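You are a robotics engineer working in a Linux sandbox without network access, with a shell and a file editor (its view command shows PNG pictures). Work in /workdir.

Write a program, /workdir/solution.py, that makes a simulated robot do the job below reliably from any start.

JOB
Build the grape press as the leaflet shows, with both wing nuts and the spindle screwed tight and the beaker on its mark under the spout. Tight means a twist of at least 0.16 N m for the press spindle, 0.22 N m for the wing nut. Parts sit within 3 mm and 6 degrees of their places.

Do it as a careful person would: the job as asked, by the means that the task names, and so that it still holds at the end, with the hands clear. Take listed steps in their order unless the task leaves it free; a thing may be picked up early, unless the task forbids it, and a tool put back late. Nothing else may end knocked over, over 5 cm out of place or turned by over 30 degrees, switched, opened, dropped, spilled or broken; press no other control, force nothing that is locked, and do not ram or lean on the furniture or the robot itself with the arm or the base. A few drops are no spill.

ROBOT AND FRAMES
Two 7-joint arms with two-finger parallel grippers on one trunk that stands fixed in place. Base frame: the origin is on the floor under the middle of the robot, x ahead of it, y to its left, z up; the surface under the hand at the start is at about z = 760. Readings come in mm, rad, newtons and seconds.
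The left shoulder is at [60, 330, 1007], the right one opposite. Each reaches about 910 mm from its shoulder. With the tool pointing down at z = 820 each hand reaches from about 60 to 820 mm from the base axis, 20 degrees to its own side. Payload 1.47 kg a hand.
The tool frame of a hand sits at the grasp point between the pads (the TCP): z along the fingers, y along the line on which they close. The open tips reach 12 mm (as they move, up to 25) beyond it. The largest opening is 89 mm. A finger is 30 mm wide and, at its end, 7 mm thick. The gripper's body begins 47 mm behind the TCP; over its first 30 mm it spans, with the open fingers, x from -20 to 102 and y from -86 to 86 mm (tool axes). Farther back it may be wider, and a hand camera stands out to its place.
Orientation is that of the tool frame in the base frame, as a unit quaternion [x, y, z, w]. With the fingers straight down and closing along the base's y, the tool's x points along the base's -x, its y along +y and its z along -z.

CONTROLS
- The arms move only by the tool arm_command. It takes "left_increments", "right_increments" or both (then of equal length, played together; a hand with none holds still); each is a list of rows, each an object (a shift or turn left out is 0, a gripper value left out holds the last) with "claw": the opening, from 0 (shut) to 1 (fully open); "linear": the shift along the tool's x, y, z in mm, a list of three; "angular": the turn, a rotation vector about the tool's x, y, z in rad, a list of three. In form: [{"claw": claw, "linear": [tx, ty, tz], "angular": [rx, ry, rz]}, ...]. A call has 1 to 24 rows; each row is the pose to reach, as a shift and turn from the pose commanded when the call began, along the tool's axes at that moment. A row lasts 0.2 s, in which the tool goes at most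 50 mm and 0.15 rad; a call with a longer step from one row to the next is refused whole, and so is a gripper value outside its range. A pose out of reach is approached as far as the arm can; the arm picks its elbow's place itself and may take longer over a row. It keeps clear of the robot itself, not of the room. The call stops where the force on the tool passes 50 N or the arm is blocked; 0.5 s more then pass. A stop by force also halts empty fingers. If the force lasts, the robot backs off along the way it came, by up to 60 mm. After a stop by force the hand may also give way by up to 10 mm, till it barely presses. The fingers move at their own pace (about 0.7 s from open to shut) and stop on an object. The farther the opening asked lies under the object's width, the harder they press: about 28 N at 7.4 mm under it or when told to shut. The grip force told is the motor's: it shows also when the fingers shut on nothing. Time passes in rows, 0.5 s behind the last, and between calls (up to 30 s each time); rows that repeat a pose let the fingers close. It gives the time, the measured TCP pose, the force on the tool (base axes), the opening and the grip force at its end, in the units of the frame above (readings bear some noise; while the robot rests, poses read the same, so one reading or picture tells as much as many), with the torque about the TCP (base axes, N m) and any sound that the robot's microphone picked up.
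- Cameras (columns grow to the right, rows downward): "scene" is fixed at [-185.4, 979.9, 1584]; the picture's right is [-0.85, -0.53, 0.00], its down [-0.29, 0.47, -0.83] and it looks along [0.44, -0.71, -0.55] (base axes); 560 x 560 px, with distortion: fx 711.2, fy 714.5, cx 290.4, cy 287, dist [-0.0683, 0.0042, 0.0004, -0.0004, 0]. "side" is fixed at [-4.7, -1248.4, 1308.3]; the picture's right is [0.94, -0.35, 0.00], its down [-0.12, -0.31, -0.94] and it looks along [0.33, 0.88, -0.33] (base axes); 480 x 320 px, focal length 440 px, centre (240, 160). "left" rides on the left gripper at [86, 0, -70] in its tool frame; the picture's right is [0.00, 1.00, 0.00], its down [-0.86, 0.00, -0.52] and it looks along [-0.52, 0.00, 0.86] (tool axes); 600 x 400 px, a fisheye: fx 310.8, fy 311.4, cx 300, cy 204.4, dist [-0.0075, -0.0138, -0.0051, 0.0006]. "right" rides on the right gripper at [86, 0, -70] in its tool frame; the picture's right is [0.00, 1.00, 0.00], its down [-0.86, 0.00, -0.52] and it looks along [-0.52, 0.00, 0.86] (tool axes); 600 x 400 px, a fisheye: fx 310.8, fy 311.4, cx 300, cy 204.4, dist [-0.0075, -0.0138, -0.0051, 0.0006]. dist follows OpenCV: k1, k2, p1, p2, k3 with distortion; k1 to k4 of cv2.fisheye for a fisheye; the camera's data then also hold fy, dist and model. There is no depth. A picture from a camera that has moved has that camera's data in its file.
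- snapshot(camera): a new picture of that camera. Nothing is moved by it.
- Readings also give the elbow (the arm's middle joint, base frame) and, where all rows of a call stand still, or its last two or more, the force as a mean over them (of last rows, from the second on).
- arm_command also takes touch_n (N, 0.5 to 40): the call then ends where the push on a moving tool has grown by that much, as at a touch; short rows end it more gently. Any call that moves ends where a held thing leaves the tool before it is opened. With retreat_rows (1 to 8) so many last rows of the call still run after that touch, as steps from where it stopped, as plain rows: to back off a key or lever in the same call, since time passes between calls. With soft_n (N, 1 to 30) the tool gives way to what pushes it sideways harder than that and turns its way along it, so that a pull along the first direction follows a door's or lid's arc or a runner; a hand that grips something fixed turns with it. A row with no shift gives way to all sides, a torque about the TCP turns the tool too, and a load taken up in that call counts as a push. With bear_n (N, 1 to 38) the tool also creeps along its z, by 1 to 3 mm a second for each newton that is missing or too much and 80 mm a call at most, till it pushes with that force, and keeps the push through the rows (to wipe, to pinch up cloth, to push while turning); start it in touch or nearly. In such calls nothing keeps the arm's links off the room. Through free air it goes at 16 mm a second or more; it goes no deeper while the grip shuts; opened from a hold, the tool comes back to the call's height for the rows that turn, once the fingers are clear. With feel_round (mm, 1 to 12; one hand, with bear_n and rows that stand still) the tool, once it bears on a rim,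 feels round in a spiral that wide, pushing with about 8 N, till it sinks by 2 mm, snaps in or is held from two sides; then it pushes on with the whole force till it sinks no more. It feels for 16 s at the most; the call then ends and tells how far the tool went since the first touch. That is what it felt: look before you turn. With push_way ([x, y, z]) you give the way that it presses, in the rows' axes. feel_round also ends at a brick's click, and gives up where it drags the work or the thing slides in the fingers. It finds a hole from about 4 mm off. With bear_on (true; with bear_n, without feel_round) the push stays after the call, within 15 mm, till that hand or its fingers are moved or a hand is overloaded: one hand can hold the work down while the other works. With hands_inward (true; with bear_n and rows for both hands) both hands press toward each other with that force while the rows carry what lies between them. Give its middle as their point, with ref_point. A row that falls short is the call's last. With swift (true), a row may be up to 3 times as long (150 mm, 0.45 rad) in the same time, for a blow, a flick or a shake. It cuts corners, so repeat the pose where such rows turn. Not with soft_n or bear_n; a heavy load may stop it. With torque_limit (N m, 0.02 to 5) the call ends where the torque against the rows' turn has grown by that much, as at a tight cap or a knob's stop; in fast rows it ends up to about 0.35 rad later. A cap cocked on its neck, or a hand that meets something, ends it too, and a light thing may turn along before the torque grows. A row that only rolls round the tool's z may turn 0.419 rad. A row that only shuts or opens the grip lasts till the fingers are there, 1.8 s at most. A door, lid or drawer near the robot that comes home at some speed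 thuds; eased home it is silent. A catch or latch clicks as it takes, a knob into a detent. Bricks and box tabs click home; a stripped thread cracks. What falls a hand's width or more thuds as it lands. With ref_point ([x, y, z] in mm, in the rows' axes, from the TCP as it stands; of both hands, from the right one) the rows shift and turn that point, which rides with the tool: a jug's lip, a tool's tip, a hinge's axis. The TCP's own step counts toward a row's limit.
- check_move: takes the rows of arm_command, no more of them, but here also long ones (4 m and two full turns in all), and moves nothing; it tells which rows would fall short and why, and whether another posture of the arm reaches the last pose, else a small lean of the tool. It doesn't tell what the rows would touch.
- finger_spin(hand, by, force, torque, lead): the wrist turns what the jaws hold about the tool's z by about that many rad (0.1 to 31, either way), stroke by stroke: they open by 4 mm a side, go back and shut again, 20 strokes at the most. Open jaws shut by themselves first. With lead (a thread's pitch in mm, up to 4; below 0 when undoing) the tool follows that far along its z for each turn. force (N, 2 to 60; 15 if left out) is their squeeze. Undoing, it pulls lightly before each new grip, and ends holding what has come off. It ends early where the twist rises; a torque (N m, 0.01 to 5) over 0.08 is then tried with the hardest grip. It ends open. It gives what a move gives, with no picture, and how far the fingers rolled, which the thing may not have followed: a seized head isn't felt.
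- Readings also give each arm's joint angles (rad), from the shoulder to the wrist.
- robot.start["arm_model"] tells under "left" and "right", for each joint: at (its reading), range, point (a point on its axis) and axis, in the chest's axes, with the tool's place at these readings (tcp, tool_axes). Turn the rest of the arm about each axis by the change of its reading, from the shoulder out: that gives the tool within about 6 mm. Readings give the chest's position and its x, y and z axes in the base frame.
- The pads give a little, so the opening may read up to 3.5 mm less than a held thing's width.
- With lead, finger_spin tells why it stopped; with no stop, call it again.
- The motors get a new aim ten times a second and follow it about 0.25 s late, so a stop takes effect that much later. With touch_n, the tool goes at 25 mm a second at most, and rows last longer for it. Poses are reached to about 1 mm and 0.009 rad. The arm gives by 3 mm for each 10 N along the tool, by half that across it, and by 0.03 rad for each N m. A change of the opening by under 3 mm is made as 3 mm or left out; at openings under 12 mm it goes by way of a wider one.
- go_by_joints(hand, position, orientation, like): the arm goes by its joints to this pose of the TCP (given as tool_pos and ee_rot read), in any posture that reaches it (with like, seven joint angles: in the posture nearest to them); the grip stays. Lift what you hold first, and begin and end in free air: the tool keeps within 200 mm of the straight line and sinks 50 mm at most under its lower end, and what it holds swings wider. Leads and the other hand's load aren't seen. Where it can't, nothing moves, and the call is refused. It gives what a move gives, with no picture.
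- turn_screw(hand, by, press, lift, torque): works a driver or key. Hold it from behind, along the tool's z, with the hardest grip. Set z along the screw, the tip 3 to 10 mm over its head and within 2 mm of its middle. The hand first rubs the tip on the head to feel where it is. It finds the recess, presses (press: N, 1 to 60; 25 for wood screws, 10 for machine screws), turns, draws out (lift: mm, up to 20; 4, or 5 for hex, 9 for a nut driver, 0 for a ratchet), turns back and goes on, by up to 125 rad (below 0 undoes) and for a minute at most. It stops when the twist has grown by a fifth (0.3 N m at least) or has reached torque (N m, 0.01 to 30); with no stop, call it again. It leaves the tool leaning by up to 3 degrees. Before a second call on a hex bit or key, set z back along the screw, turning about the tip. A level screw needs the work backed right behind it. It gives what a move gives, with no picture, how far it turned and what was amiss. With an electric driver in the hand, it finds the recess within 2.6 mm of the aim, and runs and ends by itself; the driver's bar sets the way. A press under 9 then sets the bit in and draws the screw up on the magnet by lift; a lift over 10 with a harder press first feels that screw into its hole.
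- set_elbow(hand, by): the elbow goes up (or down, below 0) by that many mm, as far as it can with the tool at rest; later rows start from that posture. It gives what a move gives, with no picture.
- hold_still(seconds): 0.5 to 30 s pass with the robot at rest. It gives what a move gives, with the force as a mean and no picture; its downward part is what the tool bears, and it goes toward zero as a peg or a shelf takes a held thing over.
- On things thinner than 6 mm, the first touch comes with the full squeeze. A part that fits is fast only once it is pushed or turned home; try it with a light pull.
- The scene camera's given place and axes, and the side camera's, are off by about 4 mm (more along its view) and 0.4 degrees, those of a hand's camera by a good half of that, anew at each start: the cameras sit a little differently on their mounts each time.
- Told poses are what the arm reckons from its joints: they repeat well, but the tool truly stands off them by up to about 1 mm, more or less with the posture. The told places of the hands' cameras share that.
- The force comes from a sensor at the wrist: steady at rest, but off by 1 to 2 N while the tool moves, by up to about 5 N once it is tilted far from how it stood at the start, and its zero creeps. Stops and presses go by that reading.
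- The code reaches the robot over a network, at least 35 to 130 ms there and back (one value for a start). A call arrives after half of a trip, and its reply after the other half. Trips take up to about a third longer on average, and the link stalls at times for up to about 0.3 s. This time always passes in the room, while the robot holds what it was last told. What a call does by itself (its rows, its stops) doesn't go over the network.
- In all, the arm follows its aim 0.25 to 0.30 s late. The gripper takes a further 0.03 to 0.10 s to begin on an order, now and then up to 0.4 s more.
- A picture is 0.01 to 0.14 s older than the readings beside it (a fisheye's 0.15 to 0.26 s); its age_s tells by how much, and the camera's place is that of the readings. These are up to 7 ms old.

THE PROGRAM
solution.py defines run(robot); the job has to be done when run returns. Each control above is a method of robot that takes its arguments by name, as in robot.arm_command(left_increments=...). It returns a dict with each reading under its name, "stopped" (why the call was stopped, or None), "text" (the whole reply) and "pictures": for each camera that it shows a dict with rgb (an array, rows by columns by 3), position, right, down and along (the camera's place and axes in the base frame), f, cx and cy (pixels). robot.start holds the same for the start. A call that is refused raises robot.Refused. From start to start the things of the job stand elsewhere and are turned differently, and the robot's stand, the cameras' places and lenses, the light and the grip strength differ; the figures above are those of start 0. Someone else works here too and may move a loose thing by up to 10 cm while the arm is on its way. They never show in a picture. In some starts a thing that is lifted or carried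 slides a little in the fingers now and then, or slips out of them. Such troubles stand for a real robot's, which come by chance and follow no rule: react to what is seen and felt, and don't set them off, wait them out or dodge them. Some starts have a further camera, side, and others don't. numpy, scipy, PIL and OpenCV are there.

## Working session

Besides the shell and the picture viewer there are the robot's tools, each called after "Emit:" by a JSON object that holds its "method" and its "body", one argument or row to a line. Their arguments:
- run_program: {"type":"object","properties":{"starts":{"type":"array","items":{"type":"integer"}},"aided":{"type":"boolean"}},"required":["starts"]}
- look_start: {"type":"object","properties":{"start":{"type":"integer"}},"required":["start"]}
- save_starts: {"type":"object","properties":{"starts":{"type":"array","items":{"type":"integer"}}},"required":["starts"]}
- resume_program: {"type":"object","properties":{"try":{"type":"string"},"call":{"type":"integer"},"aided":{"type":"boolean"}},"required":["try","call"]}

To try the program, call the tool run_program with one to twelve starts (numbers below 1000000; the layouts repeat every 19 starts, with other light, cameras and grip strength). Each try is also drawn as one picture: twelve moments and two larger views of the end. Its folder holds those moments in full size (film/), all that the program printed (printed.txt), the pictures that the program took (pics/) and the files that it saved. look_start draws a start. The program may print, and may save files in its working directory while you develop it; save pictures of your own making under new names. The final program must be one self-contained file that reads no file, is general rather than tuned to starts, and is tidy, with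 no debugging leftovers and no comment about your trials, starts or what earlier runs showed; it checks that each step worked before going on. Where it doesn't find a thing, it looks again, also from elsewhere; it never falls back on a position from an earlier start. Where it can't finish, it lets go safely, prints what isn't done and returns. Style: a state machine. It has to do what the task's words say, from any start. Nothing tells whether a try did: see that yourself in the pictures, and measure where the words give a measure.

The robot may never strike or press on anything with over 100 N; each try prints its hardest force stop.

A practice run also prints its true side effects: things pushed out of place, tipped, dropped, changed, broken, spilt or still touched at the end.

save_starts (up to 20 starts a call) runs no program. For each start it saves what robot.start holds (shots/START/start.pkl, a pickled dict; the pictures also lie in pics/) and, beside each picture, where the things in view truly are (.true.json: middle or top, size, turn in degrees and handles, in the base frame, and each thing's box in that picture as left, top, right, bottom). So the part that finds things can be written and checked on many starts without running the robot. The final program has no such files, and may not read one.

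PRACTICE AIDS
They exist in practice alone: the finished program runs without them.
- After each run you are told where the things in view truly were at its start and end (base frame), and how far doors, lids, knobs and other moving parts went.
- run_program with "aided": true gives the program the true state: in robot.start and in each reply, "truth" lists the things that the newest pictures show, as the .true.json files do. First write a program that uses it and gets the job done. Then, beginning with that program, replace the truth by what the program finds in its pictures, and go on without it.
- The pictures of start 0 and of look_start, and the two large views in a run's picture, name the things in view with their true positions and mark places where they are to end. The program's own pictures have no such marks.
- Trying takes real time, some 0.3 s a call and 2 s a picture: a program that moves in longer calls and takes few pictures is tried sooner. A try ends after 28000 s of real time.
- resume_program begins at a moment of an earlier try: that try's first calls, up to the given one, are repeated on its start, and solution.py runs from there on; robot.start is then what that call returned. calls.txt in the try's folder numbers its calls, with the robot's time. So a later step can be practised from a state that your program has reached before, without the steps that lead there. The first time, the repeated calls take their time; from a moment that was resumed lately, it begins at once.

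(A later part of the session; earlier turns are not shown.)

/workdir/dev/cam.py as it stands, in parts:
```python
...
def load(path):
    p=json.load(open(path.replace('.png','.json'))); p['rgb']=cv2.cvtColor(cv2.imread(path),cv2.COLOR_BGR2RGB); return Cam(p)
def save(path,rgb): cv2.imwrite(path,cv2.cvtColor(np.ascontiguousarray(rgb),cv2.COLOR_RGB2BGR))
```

```bash
cd /workdir; ls; ls dev src runs; cat src/a_geom.py
```

```text
dev
pics
runs
shots
solution.py
src
start0
tool_list.py
dev:
cam.py
e1.py
e2.py
e3.py
e4.py
lib0.py
lib1.py
m1.py
m2.py
m3.py
m4.py
m5.py
meas.py

runs:
002_start0
003_start0
004_start0
005_start0
006_start1
006_start10
006_start11
006_start12
006_start2
006_start3
006_start4
006_start5
006_start6
006_start7
006_start8
006_start9
007_start0
007_start13
007_start14
007_start15
007_start16
007_start17
007_start18

src:
a_geom.py
"""Builds the grape press: staves, hoop, ring, plunger, yoke, wing nuts, spindle, beaker.

Lengths are in mm, angles in rad, poses are 4 x 4 matrices in the robot's base frame.
"""
import itertools
import math

import cv2
import numpy as np
from scipy.spatial import ConvexHull
from scipy.spatial.transform import Rotation

EX, EY, EZ = np.eye(3)
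TABLE = 760.0
BOARD = 770.0


# ---------------------------------------------------------------- poses

def unit(v):
    v = np.asarray(v, float)
    return v / (np.linalg.norm(v, axis=-1, keepdims=True) + 1e-12)


def rot(vector):
    return cv2.Rodrigues(np.asarray(vector, float))[0]


def rotvec(matrix):
    return Rotation.from_matrix(matrix[:3, :3]).as_rotvec()


def pose(position=(0, 0, 0), matrix=None):
    out = np.eye(4)
    out[:3, 3] = position
    if matrix is not None:
        out[:3, :3] = matrix
    return out


def flat(x, y, z, yaw=0.0):
    return pose((x, y, z), rot(EZ * yaw))


def turn(vector):
    return pose(matrix=rot(vector))


def inv(T):
    return pose(-T[:3, :3].T @ T[:3, 3], T[:3, :3].T)


def apply(T, points):
    return np.asarray(points, float) @ T[:3, :3].T + T[:3, 3]


def shifted(T, by):
    return pose(T[:3, 3] + by, T[:3, :3])


def yaw_of(T):
    return math.atan2(T[1, 0], T[0, 0])


def tilt_of(T):
    return math.acos(np.clip(T[2, 2], -1, 1))


def wrap(angle, period=2 * math.pi):
    return (angle + period / 2) % period - period / 2


def apart(A, B):
    """Distance and angle between two poses."""
    return np.linalg.norm(A[:3, 3] - B[:3, 3]), np.linalg.norm(rotvec(inv(A) @ B))


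def frame(position, z, x):
    """The pose with this z axis whose x axis is nearest to x."""
    z = unit(z)
    y = unit(np.cross(z, x))
    return pose(position, np.column_stack([np.cross(y, z), y, z]))


def between(A, B, share):
    return pose(A[:3, 3] + share * (B[:3, 3] - A[:3, 3]), A[:3, :3] @ rot(share * rotvec(inv(A) @ B)))


def circle(radius, z=0.0, n=24, phase=0.0):
    a = phase + np.arange(n) * 2 * math.pi / n
    return np.column_stack([radius * np.cos(a), radius * np.sin(a), np.full(n, float(z))])


# ---------------------------------------------------------------- shapes

class Solid:
    """A convex body: its corners and its faces as half spaces."""

    def __init__(self, corners, planes=None):
        self.corners = np.asarray(corners, float)
        if planes is None:
            planes = ConvexHull(self.corners).equations
            planes = planes[np.unique(planes.round(4), axis=0, return_index=True)[1]]
        self.planes = planes
        self.centre = (self.corners.min(0) + self.corners.max(0)) / 2
        self.radius = np.linalg.norm(self.corners - self.centre, axis=1).max()

    def at(self, T):
        normals = self.planes[:, :3] @ T[:3, :3].T
        return Solid(apply(T, self.corners), np.column_stack([normals, self.planes[:, 3] - normals @ T[:3, 3]]))

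    def distance(self, points):
        return (points @ self.planes[:, :3].T + self.planes[:, 3]).max(-1)

    def hides(self, points, eye, grow=-0.4):
        """Which points lie behind this body as seen from the eye."""
        way = points - eye
        t = np.clip(way @ (self.centre - eye) / (way * way).sum(1), 0, 1)
        near = np.linalg.norm(eye + way * t[:, None] - self.centre, axis=1) < self.radius + max(grow, 0)
        if near.any():
            start = self.planes[:, :3] @ eye + self.planes[:, 3] - grow
            slope = way[near] @ self.planes[:, :3].T
            t = -start / np.where(np.abs(slope) < 1e-9, 1e-9, slope)
            enter = np.where(slope < -1e-9, t, 0).max(1)
            leave = np.where(slope > -1e-9, t, 1).min(1)
            near[near] = np.maximum(enter, 0) < np.minimum(leave, 1)
        return near


def block(x0, x1, y0, y1, z0, z1):
    return Solid(list(itertools.product((x0, x1), (y0, y1), (z0, z1))))


def drum(radius, z0, z1, top=None, n=16):
    return Solid(np.vstack([circle(radius, z0, n), circle(top or radius, z1, n)]))


class Shape:
    """What a thing looks like (points on its edges) and the room it takes (convex solids).

    An edge row holds: point, direction, the normals of the two faces that meet there, and
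    whether the faces blend, so that the edge shows only as an outline.
    """

    def __init__(self, step=3.0):
        self.step = step
        self.edges = np.zeros((0, 13))
        self.solids = []

    def add(self, points, ways, n1, n2, smooth=False):
        points = np.atleast_2d(points)
        columns = [np.broadcast_to(unit(v), points.shape) for v in (ways, n1, n2)]
        rows = np.hstack([points, *columns, np.full((len(points), 1), float(smooth))])
        self.edges = np.vstack([self.edges, rows])
        return self

    def line(self, a, b, n1=EZ, n2=EZ, smooth=False):
        a, b = np.array(a, float), np.array(b, float)
        n = max(2, round(np.linalg.norm(b - a) / self.step))
        return self.add(a + np.outer((np.arange(n) + 0.5) / n, b - a), b - a, n1, n2, smooth)

    def outline(self, corners):
        for a, b in zip(corners, np.roll(corners, -1, 0)):
            self.line(a, b)
        return self

    def rim(self, radius, z, up=1, out=1, at=(0, 0, 0)):
        """A circular edge between a level face (up: 1 or -1) and a wall (out: 1, -1, or 0 for none)."""
        radial = circle(1, 0, max(16, 4 * round(1.6 * radius / self.step)))
        wall = radial * out if out else EZ * up
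        return self.add(radial * radius + EZ * z + at, np.cross(EZ, radial), EZ * up, wall)

    def wall(self, radius, z0, z1, top=None, at=(0, 0, 0), n=48):
        top = top or radius
        lean = EZ * (radius - top) / (z1 - z0)
        sides = [circle(1, 0, n, s * math.pi / n) + lean for s in (-1, 1)]
        low, high = circle(radius, z0, n) + at, circle(top, z1, n) + at
        count = max(2, round((z1 - z0) / self.step))
        for share in (np.arange(count) + 0.5) / count:
            self.add(low + share * (high - low), high - low, *sides, smooth=True)
        return self

    def cylinder(self, radius, z0, z1, at=(0, 0, 0), ends=(True, True)):
        self.wall(radius, z0, z1, at=at)
        for z, up, wanted in zip((z0, z1), (-1, 1), ends):
            if wanted:
                self.rim(radius, z, up, at=at)
        return self.fill(drum(radius, z0, z1).at(pose(at)))

    def prism(self, corners, z0, z1, T=np.eye(4), foot=True):
        """A convex polygon (anticlockwise), drawn out along z and placed at T."""
        low, high = [np.column_stack([corners, np.full(len(corners), z)]) for z in (z0, z1)]
        normals = unit(np.cross(np.roll(low, -1, 0) - low, EZ))
        part = Shape(self.step)
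        for i, normal in enumerate(normals):
            j = (i + 1) % len(low)
            part.line(high[i], high[j], EZ, normal).line(low[j], high[j], normal, normals[j])
            if foot:
                part.line(low[i], low[j], -EZ, normal)
        return self.join(part.fill(Solid(np.vstack([low, high]))), T)

    def box(self, x0, x1, y0, y1, z0, z1, foot=True):
        return self.prism([(x0, y0), (x1, y0), (x1, y1), (x0, y1)], z0, z1, foot=foot)

    def fill(self, *solids):
        self.solids += solids
        return self

    def join(self, other, T=np.eye(4)):
        rows = other.edges.copy()
        rows[:, :3] = apply(T, rows[:, :3])
        for i in (3, 6, 9):
            rows[:, i:i + 3] = rows[:, i:i + 3] @ T[:3, :3].T
        self.edges = np.vstack([self.edges, rows])
        return self.fill(*self.bodies(T, other))

    def bodies(self, T, other=None):
        return [s.at(T) for s in (other or self).solids]

    def seen_from(self, eye):
        """The edge rows that face an eye given in the shape's own frame."""
        sight = unit(eye - self.edges[:, :3])
        a, b = (self.edges[:, 6:9] * sight).sum(1), (self.edges[:, 9:12] * sight).sum(1)
        rows = self.edges[np.where(self.edges[:, 12] > 0, a * b < 0, np.maximum(a, b) > 0.02)]
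        for solid in self.solids:
            rows = rows[~solid.hides(rows[:, :3], eye)]
        return rows
```

```bash
cd /workdir; cat dev/cam.py dev/meas.py dev/lib1.py dev/e4.py
```

```text
import numpy as np, cv2, json, pickle
class Cam:
    def __init__(s,p):
        s.p=np.array(p['position'],float)
        M=np.array([p['right'],p['down'],p['along']],float)
        U,_,V=np.linalg.svd(M); s.M=U@V
        s.fx=p['f']; s.fy=p.get('fy',p['f']); s.cx=p['cx']; s.cy=p['cy']
        s.d=np.array(p.get('dist',[0,0,0,0,0]),float); s.model=p.get('model','radial')
        s.rgb=p.get('rgb')
    def proj(s,X):
        X=np.asarray(X,float); c=(X-s.p)@s.M.T
        if s.model=='fisheye':
            r=np.hypot(c[...,0],c[...,1])+1e-9; t=np.arctan2(r,c[...,2]); t2=t*t; k=s.d
            td=t*(1+t2*(k[0]+t2*(k[1]+t2*(k[2]+t2*k[3]))))
            x=c[...,0]*td/r; y=c[...,1]*td/r
        else:
            a=c[...,0]/c[...,2]; b=c[...,1]/c[...,2]; r2=a*a+b*b; k=s.d
            g=1+r2*(k[0]+r2*(k[1]+r2*k[4]))
            x=a*g+2*k[2]*a*b+k[3]*(r2+2*a*a); y=b*g+k[2]*(r2+2*b*b)+2*k[3]*a*b
        return np.stack([s.fx*x+s.cx,s.fy*y+s.cy],-1)
    def ray(s,uv):
        uv=np.asarray(uv,float); x=(uv[...,0]-s.cx)/s.fx; y=(uv[...,1]-s.cy)/s.fy; k=s.d
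        if s.model=='fisheye':
            td=np.hypot(x,y)+1e-12; t=td.copy()
            for _ in range(10):
                t2=t*t; t=td/(1+t2*(k[0]+t2*(k[1]+t2*(k[2]+t2*k[3]))))
            c=np.stack([np.sin(t)*x/td,np.sin(t)*y/td,np.cos(t)],-1)
        else:
            a,b=x.copy(),y.copy()
            for _ in range(10):
                r2=a*a+b*b; g=1+r2*(k[0]+r2*(k[1]+r2*k[4]))
                a=(x-2*k[2]*a*b-k[3]*(r2+2*a*a))/g; b=(y-k[2]*(r2+2*b*b)-2*k[3]*a*b)/g
            c=np.stack([a,b,np.ones_like(a)],-1); c/=np.linalg.norm(c,axis=-1,keepdims=True)
        return c@s.M
    def onz(s,uv,z):
        d=s.ray(uv); return s.p+d*((z-s.p[2])/d[...,2])[...,None]
    def plane(s,o,ex,ey,w,h,res):
        g=np.stack(np.meshgrid(np.arange(w),np.arange(h)),-1)*res
        X=np.array(o)+g[...,:1]*np.array(ex)+g[...,1:]*np.array(ey)
        uv=s.proj(X).astype(np.float32)
        return cv2.remap(s.rgb,uv[...,0],uv[...,1],cv2.INTER_CUBIC)
def tri(obs):
    A=np.zeros((3,3));b=np.zeros(3)
    for c,uv in obs:
        d=c.ray(np.array(uv,float)); P=np.eye(3)-np.outer(d,d); A+=P;b+=P@c.p
    X=np.linalg.solve(A,b)
    return X,[np.round(c.proj(X)-uv,1).tolist() for c,uv in obs]
def load(path):
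    p=json.load(open(path.replace('.png','.json'))); p['rgb']=cv2.cvtColor(cv2.imread(path),cv2.COLOR_BGR2RGB); return Cam(p)
def save(path,rgb): cv2.imwrite(path,cv2.cvtColor(np.ascontiguousarray(rgb),cv2.COLOR_RGB2BGR))
import sys; sys.path.insert(0,'dev')
exec(open('src/a_geom.py').read())
from cam import Cam,save,pickle
from scipy.optimize import least_squares
import copy
np.set_printoptions(suppress=True,precision=2,linewidth=200)
_a=np.arctan2(0.517,0.856)
M0=np.array([[0,1,0],[-np.cos(_a),0,-np.sin(_a)],[-np.sin(_a),0,np.cos(_a)]])
def corr(c,m):
    c=copy.copy(c); Rt=c.M.T@M0
    c.p=c.p+Rt@m[:3]; c.M=M0@(Rt@rot(np.array(m[3:6])/100)).T; return c
def fingers(c,gap=89):
    Rt=c.M.T@M0; T=pose(c.p-Rt@[86,0,-70],Rt); tip=24-13*(gap/89)**2
    return [block(-17,17,gap/2-2,gap/2+16,tip-46,tip+2).at(T),block(-17,17,-gap/2-16,-gap/2+2,tip-46,tip+2).at(T),block(-30,18,gap/2-15,90,-80,tip-38).at(T),block(-30,18,-90,-gap/2+15,-80,tip-38).at(T),block(-30,30,-55,55,-150,-47).at(T)]
def search(c,P,W,reach):
    if not hasattr(c,'g'): c.g=cv2.GaussianBlur(np.sqrt(c.rgb.astype(np.float32)+8),(0,0),0.6)
    uv=c.proj(P); t=unit(c.proj(P+W*.5)-uv); n=np.column_stack([-t[:,1],t[:,0]])
    s=np.arange(-reach-1,reach+1.01,0.25)
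    pr=0
    for k in (-1.,0,1.):
        q=(uv[:,None]+n[:,None]*s[None,:,None]+t[:,None]*k).astype(np.float32)
        pr=pr+cv2.remap(c.g,q[...,0],q[...,1],cv2.INTER_LINEAR)/3
    g=np.linalg.norm(pr[:,6:]-pr[:,:-6],axis=2); s=s[3:-3]
    pk=(g[:,1:-1]>=g[:,2:])&(g[:,1:-1]>g[:,:-2])
    sc=np.where(pk,g[:,1:-1],0)*np.exp(-.5*(s[1:-1]/reach)**2*2)
    i=sc.argmax(1)+1; r=np.arange(len(i))
    d=s[i]+0.25*0.5*(g[r,i-1]-g[r,i+1])/np.minimum(g[r,i-1]-2*g[r,i]+g[r,i+1],-1e-6)
    w=np.clip((g[r,i]-0.25)/1.0,0,1)*(sc.max(1)>0)
    ok=(uv[:,0]>8)&(uv[:,0]<592)&(uv[:,1]>5)&(uv[:,1]<395)&(np.hypot(uv[:,0]-300,uv[:,1]-204)<310)
    return uv+n*np.clip(d,-reach,reach)[:,None],n,w*ok
def mfit(build,par,free,cams,reaches=(6,4,3,2,2),mount=None,fitm=False,occ=(),gap=89):
    par=dict(par); m=np.zeros(6) if mount is None else np.array(mount,float)
    for reach in reaches:
        sh=build(par); E=sh.edges; obs=[]
        J=[]
        for k in free:
            p2=dict(par); p2[k]+=1e-3; E2=build(p2).edges
            J.append((E2[:,:3]-E[:,:3])/1e-3 if len(E2)==len(E) else E[:,:3]*0)
        J=np.array(J).reshape(len(free),len(E),3)
        sh.edges=np.hstack([E,np.arange(len(E))[:,None]])
        for c0 in cams:
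            if not hasattr(c0,'g'): c0.g=cv2.GaussianBlur(np.sqrt(c0.rgb.astype(np.float32)+8),(0,0),0.6)
            c=corr(c0,m); rows=sh.seen_from(c.p)
            for s in fingers(c,gap)+list(occ): rows=rows[~s.hides(rows[:,:3],c.p,0)]
            if not len(rows): continue
            tg,n,w=search(c,rows[:,:3],rows[:,3:6],reach); k=w>0
            obs.append((c0,rows[k,13].astype(int),tg[k],n[k],w[k]))
        def res(x):
            P=E[:,:3]+np.tensordot(x[:len(free)],J,1); mm=m+x[len(free):] if fitm else m
            return np.concatenate([w*((corr(c,mm).proj(P[i])-tg)*n).sum(1) for c,i,tg,n,w in obs]+[x*0.02])
        r=least_squares(res,np.zeros(len(free)+6*fitm),loss='cauchy',f_scale=reach/4)
        for k,v in zip(free,r.x): par[k]+=v
        if fitm: m=m+r.x[len(free):]
    print({k:round(float(par[k]),2) for k in free},'mount',m,'med',np.median(abs(r.fun)).round(2),len(r.fun))
    return par,m
def show(sh,cams,m,path='pics/a.png',size=600,cols=3,pad=15,gamma=0.7,dots=True):
    ims=[]
    for c0 in cams:
        c=corr(c0,m); rows=sh.seen_from(c.p); uv=c.proj(rows[:,:3])
        lo=np.maximum(uv.min(0)-pad,0); hi=np.minimum(uv.max(0)+pad,[600,400]); s=size/max(hi-lo); mid=(lo+hi)/2
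        A=np.array([[s,0,size/2-s*mid[0]],[0,s,size/2-s*mid[1]]])
        im=cv2.warpAffine((255*(c.rgb/255.)**gamma).astype(np.uint8),A,(size,size),flags=cv2.INTER_CUBIC)
        if dots:
          for u in uv@A[:,:2].T+A[:,2]: cv2.circle(im,tuple(np.round(u*8).astype(int)),8,(0,255,255),-1,cv2.LINE_AA,3)
        ims.append(im)
    while len(ims)%cols: ims.append(ims[0]*0)
    save(path,np.vstack([np.hstack(ims[i:i+cols]) for i in range(0,len(ims),cols)]))
import numpy as np, cv2, pickle, math, time
from scipy.spatial.transform import Rotation as Rot
np.set_printoptions(suppress=True,precision=2,linewidth=200)
def Rdown(yaw=0.0, pitch=0.0, roll=0.0):
    R0=np.diag([-1.,1,-1])
    return Rot.from_euler('z',yaw).as_matrix()@R0@Rot.from_euler('y',pitch).as_matrix()@Rot.from_euler('x',roll).as_matrix()
class Arm:
    def __init__(s,robot,hand):
        s.r=robot; s.h=hand; s.upd(robot.start); s.cp=s.p.copy(); s.cR=s.R.copy()
    def upd(s,rep):
        s.rep=rep
        s.p=np.array(rep[s.h+'_tool_pos'],float); s.R=Rot.from_quat(rep[s.h+'_ee_rot']).as_matrix(); s.q=np.array(rep[s.h+'_joint angles'])
        s.f=np.array(rep[s.h+'_force']); s.m=np.array(rep[s.h+'_moment']); s.gap=rep[s.h+'_finger_gap']
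    def err(s): return np.r_[s.p-s.cp,np.degrees(Rot.from_matrix(s.R@s.cR.T).as_rotvec())]
    def move(s,p,R=None,claw=None,step=45.,astep=0.14,hold=0,**kw):
        R=s.cR if R is None else R
        p=np.array(p,float)
        for it in range(6):
            d=s.cR.T@(p-s.cp); rv=Rot.from_matrix(s.cR.T@R).as_rotvec()
            n=int(max(1,math.ceil(np.linalg.norm(d)/step),math.ceil(np.linalg.norm(rv)/astep)))
            rows=[]
            for i in range(1,min(n+hold,24)+1):
                k=min(i,n)/n
                r={'linear':list(map(float,d*k)),'angular':list(map(float,rv*k))}
                if claw is not None: r['claw']=claw
                rows.append(r)
            rep=s.r.arm_command(**{s.h+'_increments':rows},**kw)
            s.upd(rep)
            s.cp=s.cp+s.cR@d*k; s.cR=s.cR@Rot.from_rotvec(rv*k).as_matrix()
            if rep['stopped'] or np.linalg.norm(s.p-s.cp)>8: s.cp=s.p.copy(); s.cR=s.R.copy(); break
            if n<=24: break
        return rep
    def still(s,t=0.5):
        s.upd(s.r.hold_still(seconds=t)); return s.rep
    def camat(s,c,Rm,**k): return s.move(np.array(c)-Rm@np.array([86,0,-70.]),Rm,**k)
OUT=[]
def snap(a,tag):
    rep=a.r.snapshot(camera=a.h)
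    OUT.append((tag,rep['pictures'][a.h],a.p.copy(),a.R.copy(),a.gap))
    return rep
def dump(): pickle.dump(OUT,open('e.pkl','wb'))
def yawmove(a,p,yaw,pitch=0.0):
    cur=getattr(a,'yaw',0.0)
    n=int(math.ceil(abs(yaw-cur)/1.5))
    p0=a.cp.copy()
    for i in range(1,n):
        a.move(p0+(np.array(p)-p0)*i/n,Rdown(cur+(yaw-cur)*i/n,pitch))
    a.move(p,Rdown(yaw,pitch),hold=1); a.yaw=yaw
def lookat(a,tag,pt,dist,yaw,slant):
    Rm=Rdown(yaw,0.543-slant); along=Rm@np.array([-0.517,0,0.856])
    c=np.array(pt)-along*dist
    yawmove(a,c-Rm@np.array([86,0,-70.]),yaw,0.543-slant); snap(a,tag)
    if np.abs(a.err()).max()>2 or a.rep['stopped']: print(tag,a.err(),a.q,a.rep['stopped'])
def run(robot):
    R=Arm(robot,'right'); L=Arm(robot,'left')
    tr={t['name']:t for t in robot.start['truth']}
    b=np.array(tr['grape press base']['centre']); 
    for h in ('left','right'): OUT.append(('start_'+h,robot.start['pictures'][h],None,None,89))
    P=np.array([b[0]+30,b[1],800.])
    # left arm: known branch
    L.move([350,450,1120]); 
    q=np.array([-0.3,-0.4,0,2.0,0,1.4,0.0]); rep=robot.go_by_joints(hand='left',position=[380,420,1120],orientation=[1,0,0,0],like=list(q)); L.upd(rep); L.cp=L.p.copy(); L.cR=L.R.copy(); L.yaw=-math.pi
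    R.move([R.p[0],R.p[1],1100])
    lookat(R,'p0',P,330,0,0.3); lookat(R,'p1',P,330,-1.57,0.3); lookat(R,'p2',P,330,-3.14,0.3)
    B=np.array([P[0]-40,P[1]-330,770])
    lookat(R,'r0',B,350,-3.14,0.1); lookat(R,'r1',B,330,-1.57,0.4)
    N=np.array([P[0]-40,P[1]-420,770])
    lookat(R,'n0',N+[-50,0,0],190,-1.57,0.3); lookat(R,'n1',N+[40,0,0],190,-1.57,0.3); lookat(R,'n2',N+[20,0,0],190,-3.14,0.5);lookat(R,'n3',N+[-20,0,0],190,-4.7,0.5)
    R.move(R.cp+[0,0,150])
    B=np.array([P[0]-20,P[1]+295,780])
    lookat(L,'l0',B,350,-3.14,0.1); lookat(L,'l1',B,330,-1.57,0.4)
    S=np.array([P[0]+100,P[1]+230,780])
    lookat(L,'s0',S,240,-1.57,0.5); lookat(L,'s1',S,240,-0.6,0.1); 
    OUT.append(('truth',robot.start['truth']))
    dump()
```

```bash
cd /workdir; cat > dev/mont.py <<'E'
import sys; sys.path.insert(0,'dev')
from cam import *
import glob
def runs():
    d={}
    for f in glob.glob('runs/00[67]_start*/e.pkl'): d[int(f.split('start')[1].split('/')[0])]=f
    return d
def get(s): 
    L=pickle.load(open(runs()[s],'rb')); return {e[0]:e[1] for e in L}
if __name__=='__main__':
    for name,tags,ss in (('a',['n0','n1'],range(0,10)),('b',['n0','n1'],range(10,19))):
        ims=[]
        for s in ss:
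            D=get(s)
            for t in tags:
                im=D[t]['rgb'][:300,50:550].copy(); cv2.putText(im,f'{s}{t}',(5,20),0,0.7,(255,0,0),2); ims.append(im)
        while len(ims)%4: ims.append(ims[0]*0)
        save(f'pics/{name}.png',np.vstack([np.hstack(ims[i:i+4]) for i in range(0,len(ims),4)]))
E
python3 dev/mont.py
```

```text
(no output)
```

View /workdir/start0/pics/000_scene.png

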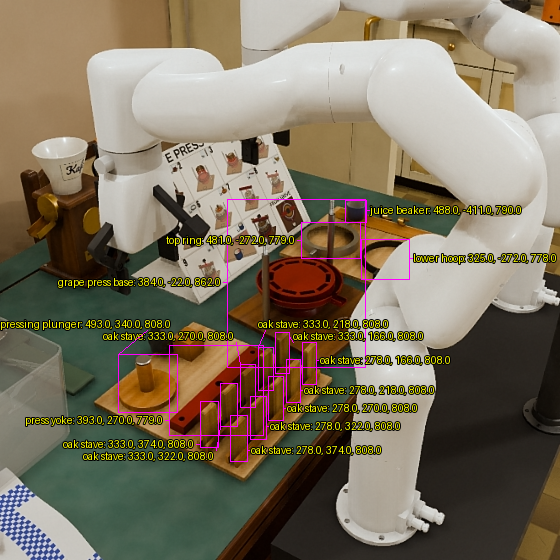

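View /workdir/pics/a.png

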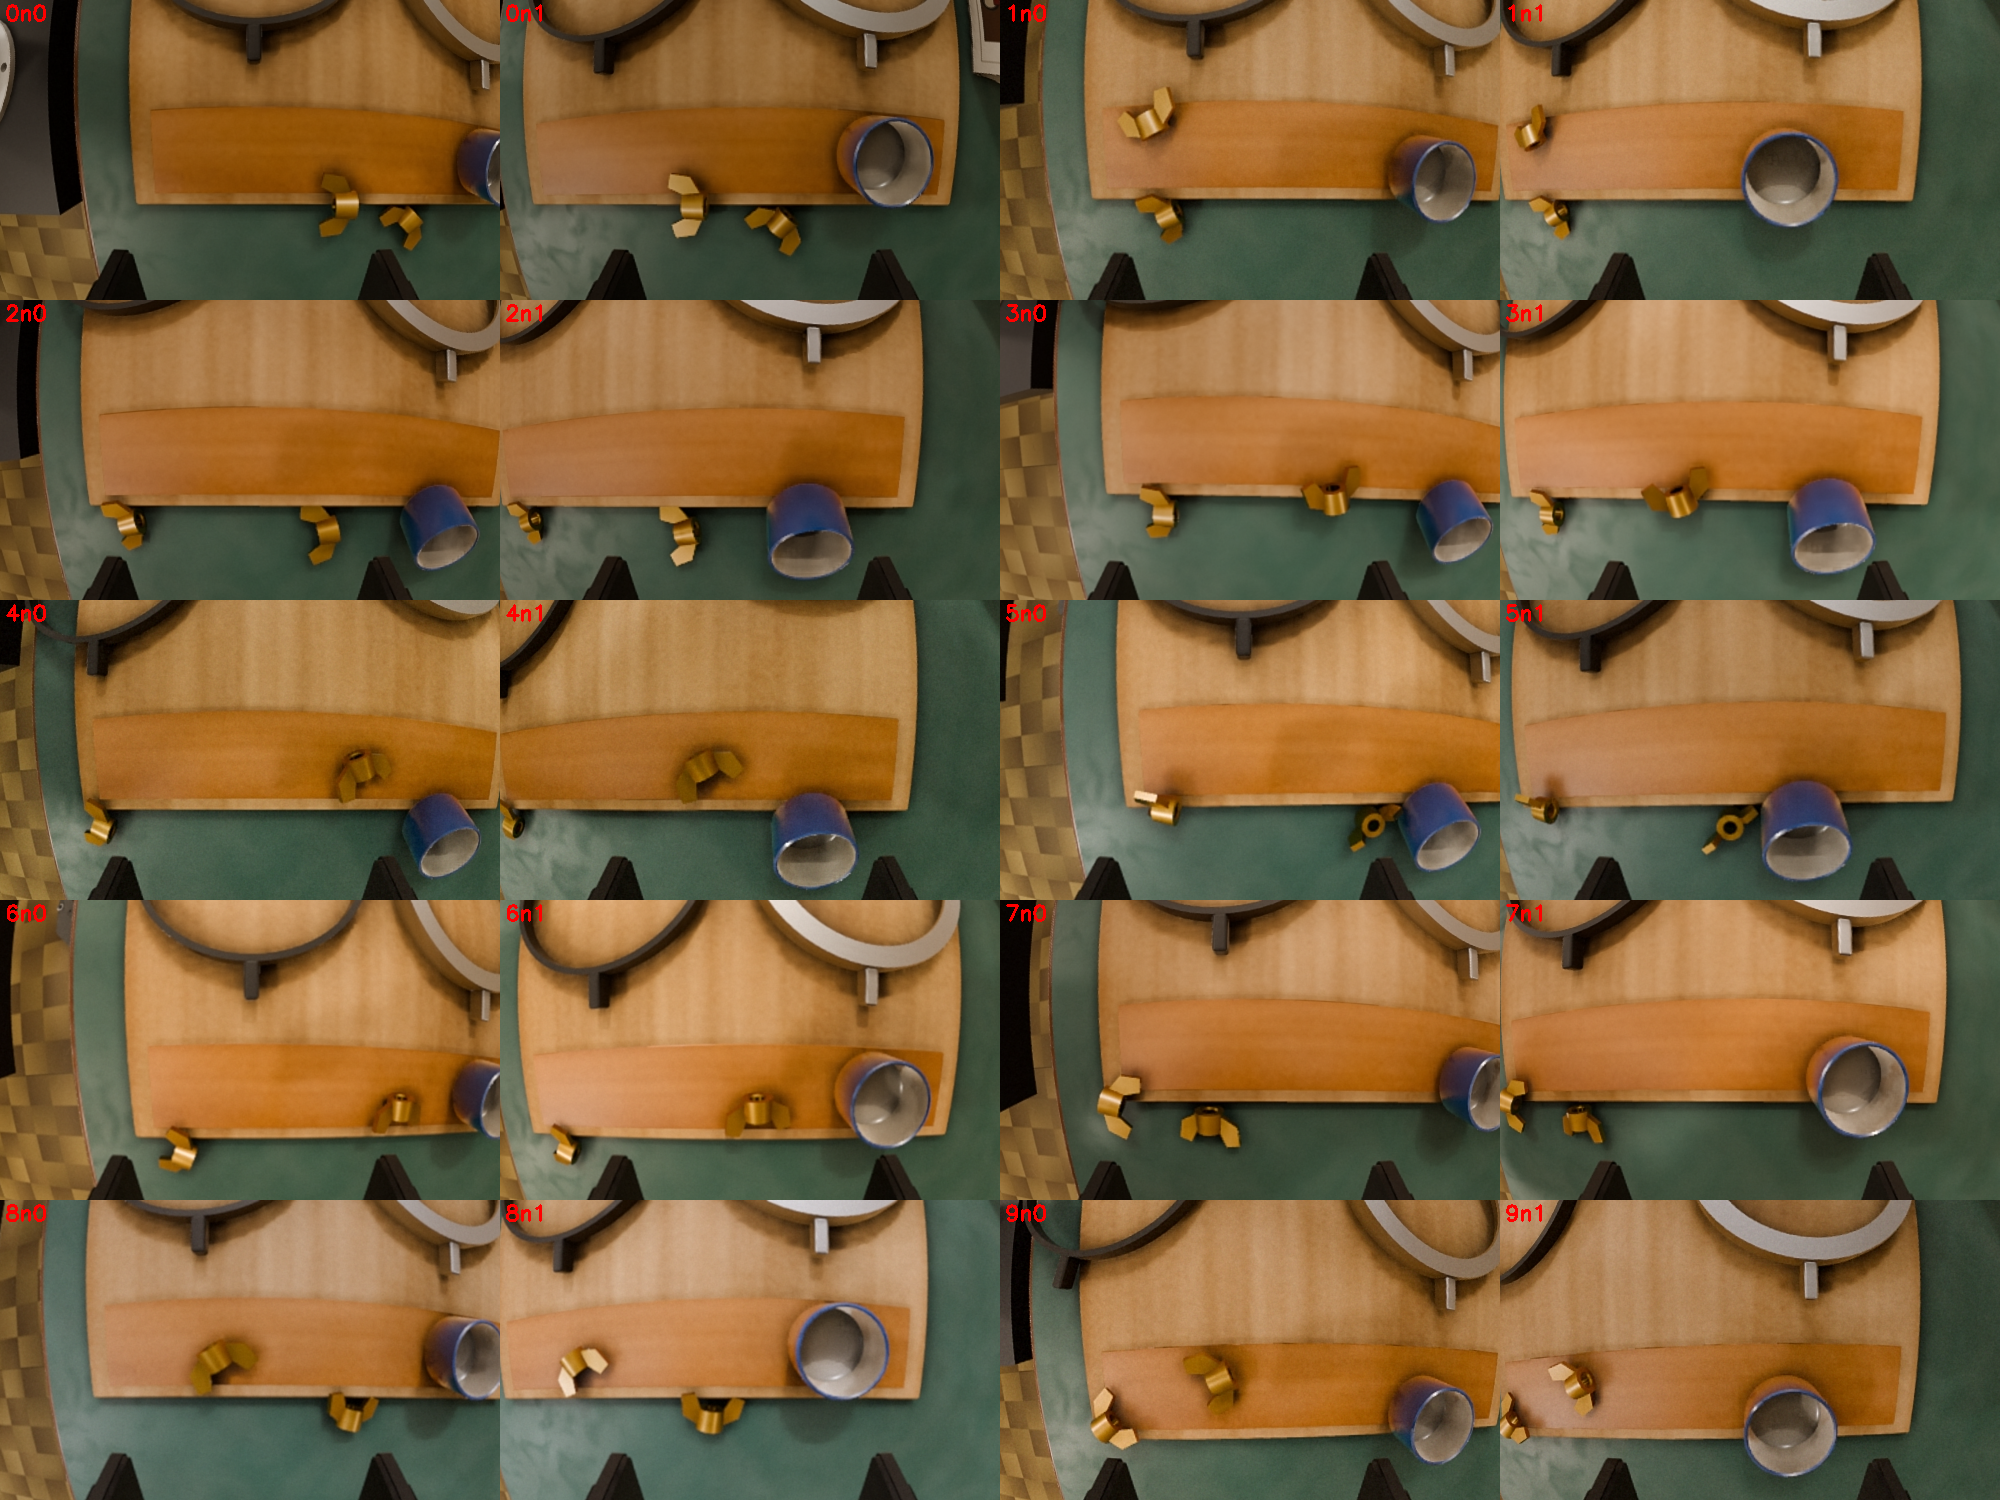

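View /workdir/pics/b.png

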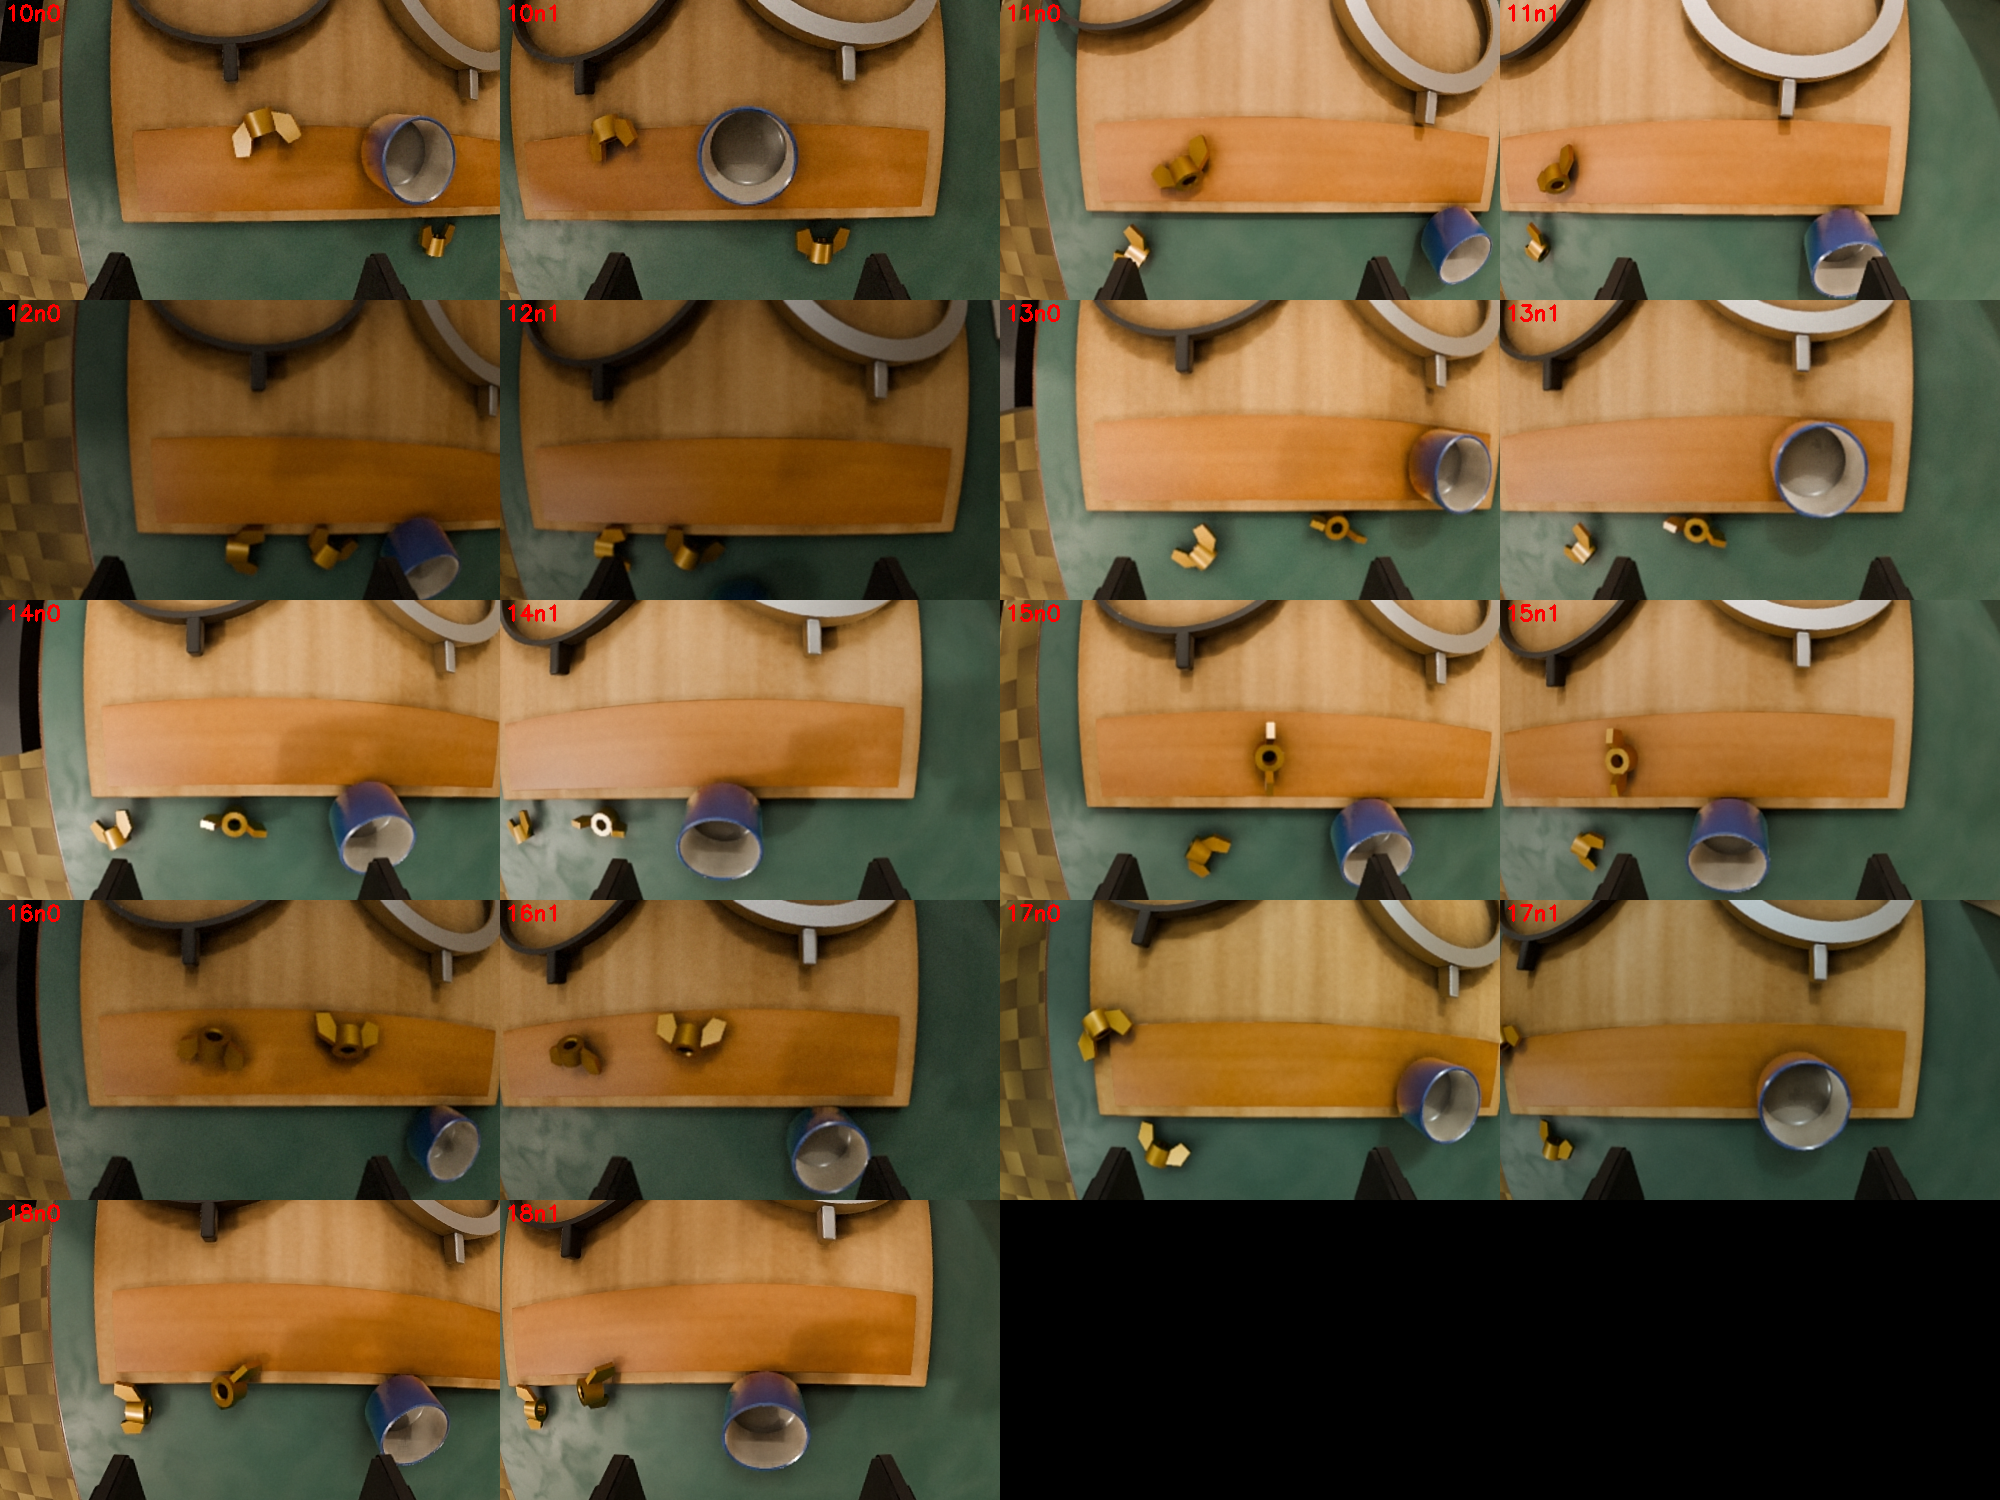

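```bash
cd /workdir; cat > /tmp/m.py <<'E'
import sys; sys.path.insert(0,'dev')
from mont import *
ims=[]
for s in range(19):
    D=get(s); im=D['s1']['rgb'][:330,100:500].copy(); cv2.putText(im,f'{s}',(5,20),0,0.7,(255,0,0),2); ims.append(im)
ims.append(ims[0]*0)
save('pics/c.png',np.vstack([np.hstack(ims[i:i+5]) for i in range(0,20,5)]))
E
python3 /tmp/m.py
```

```text
(no output)
```

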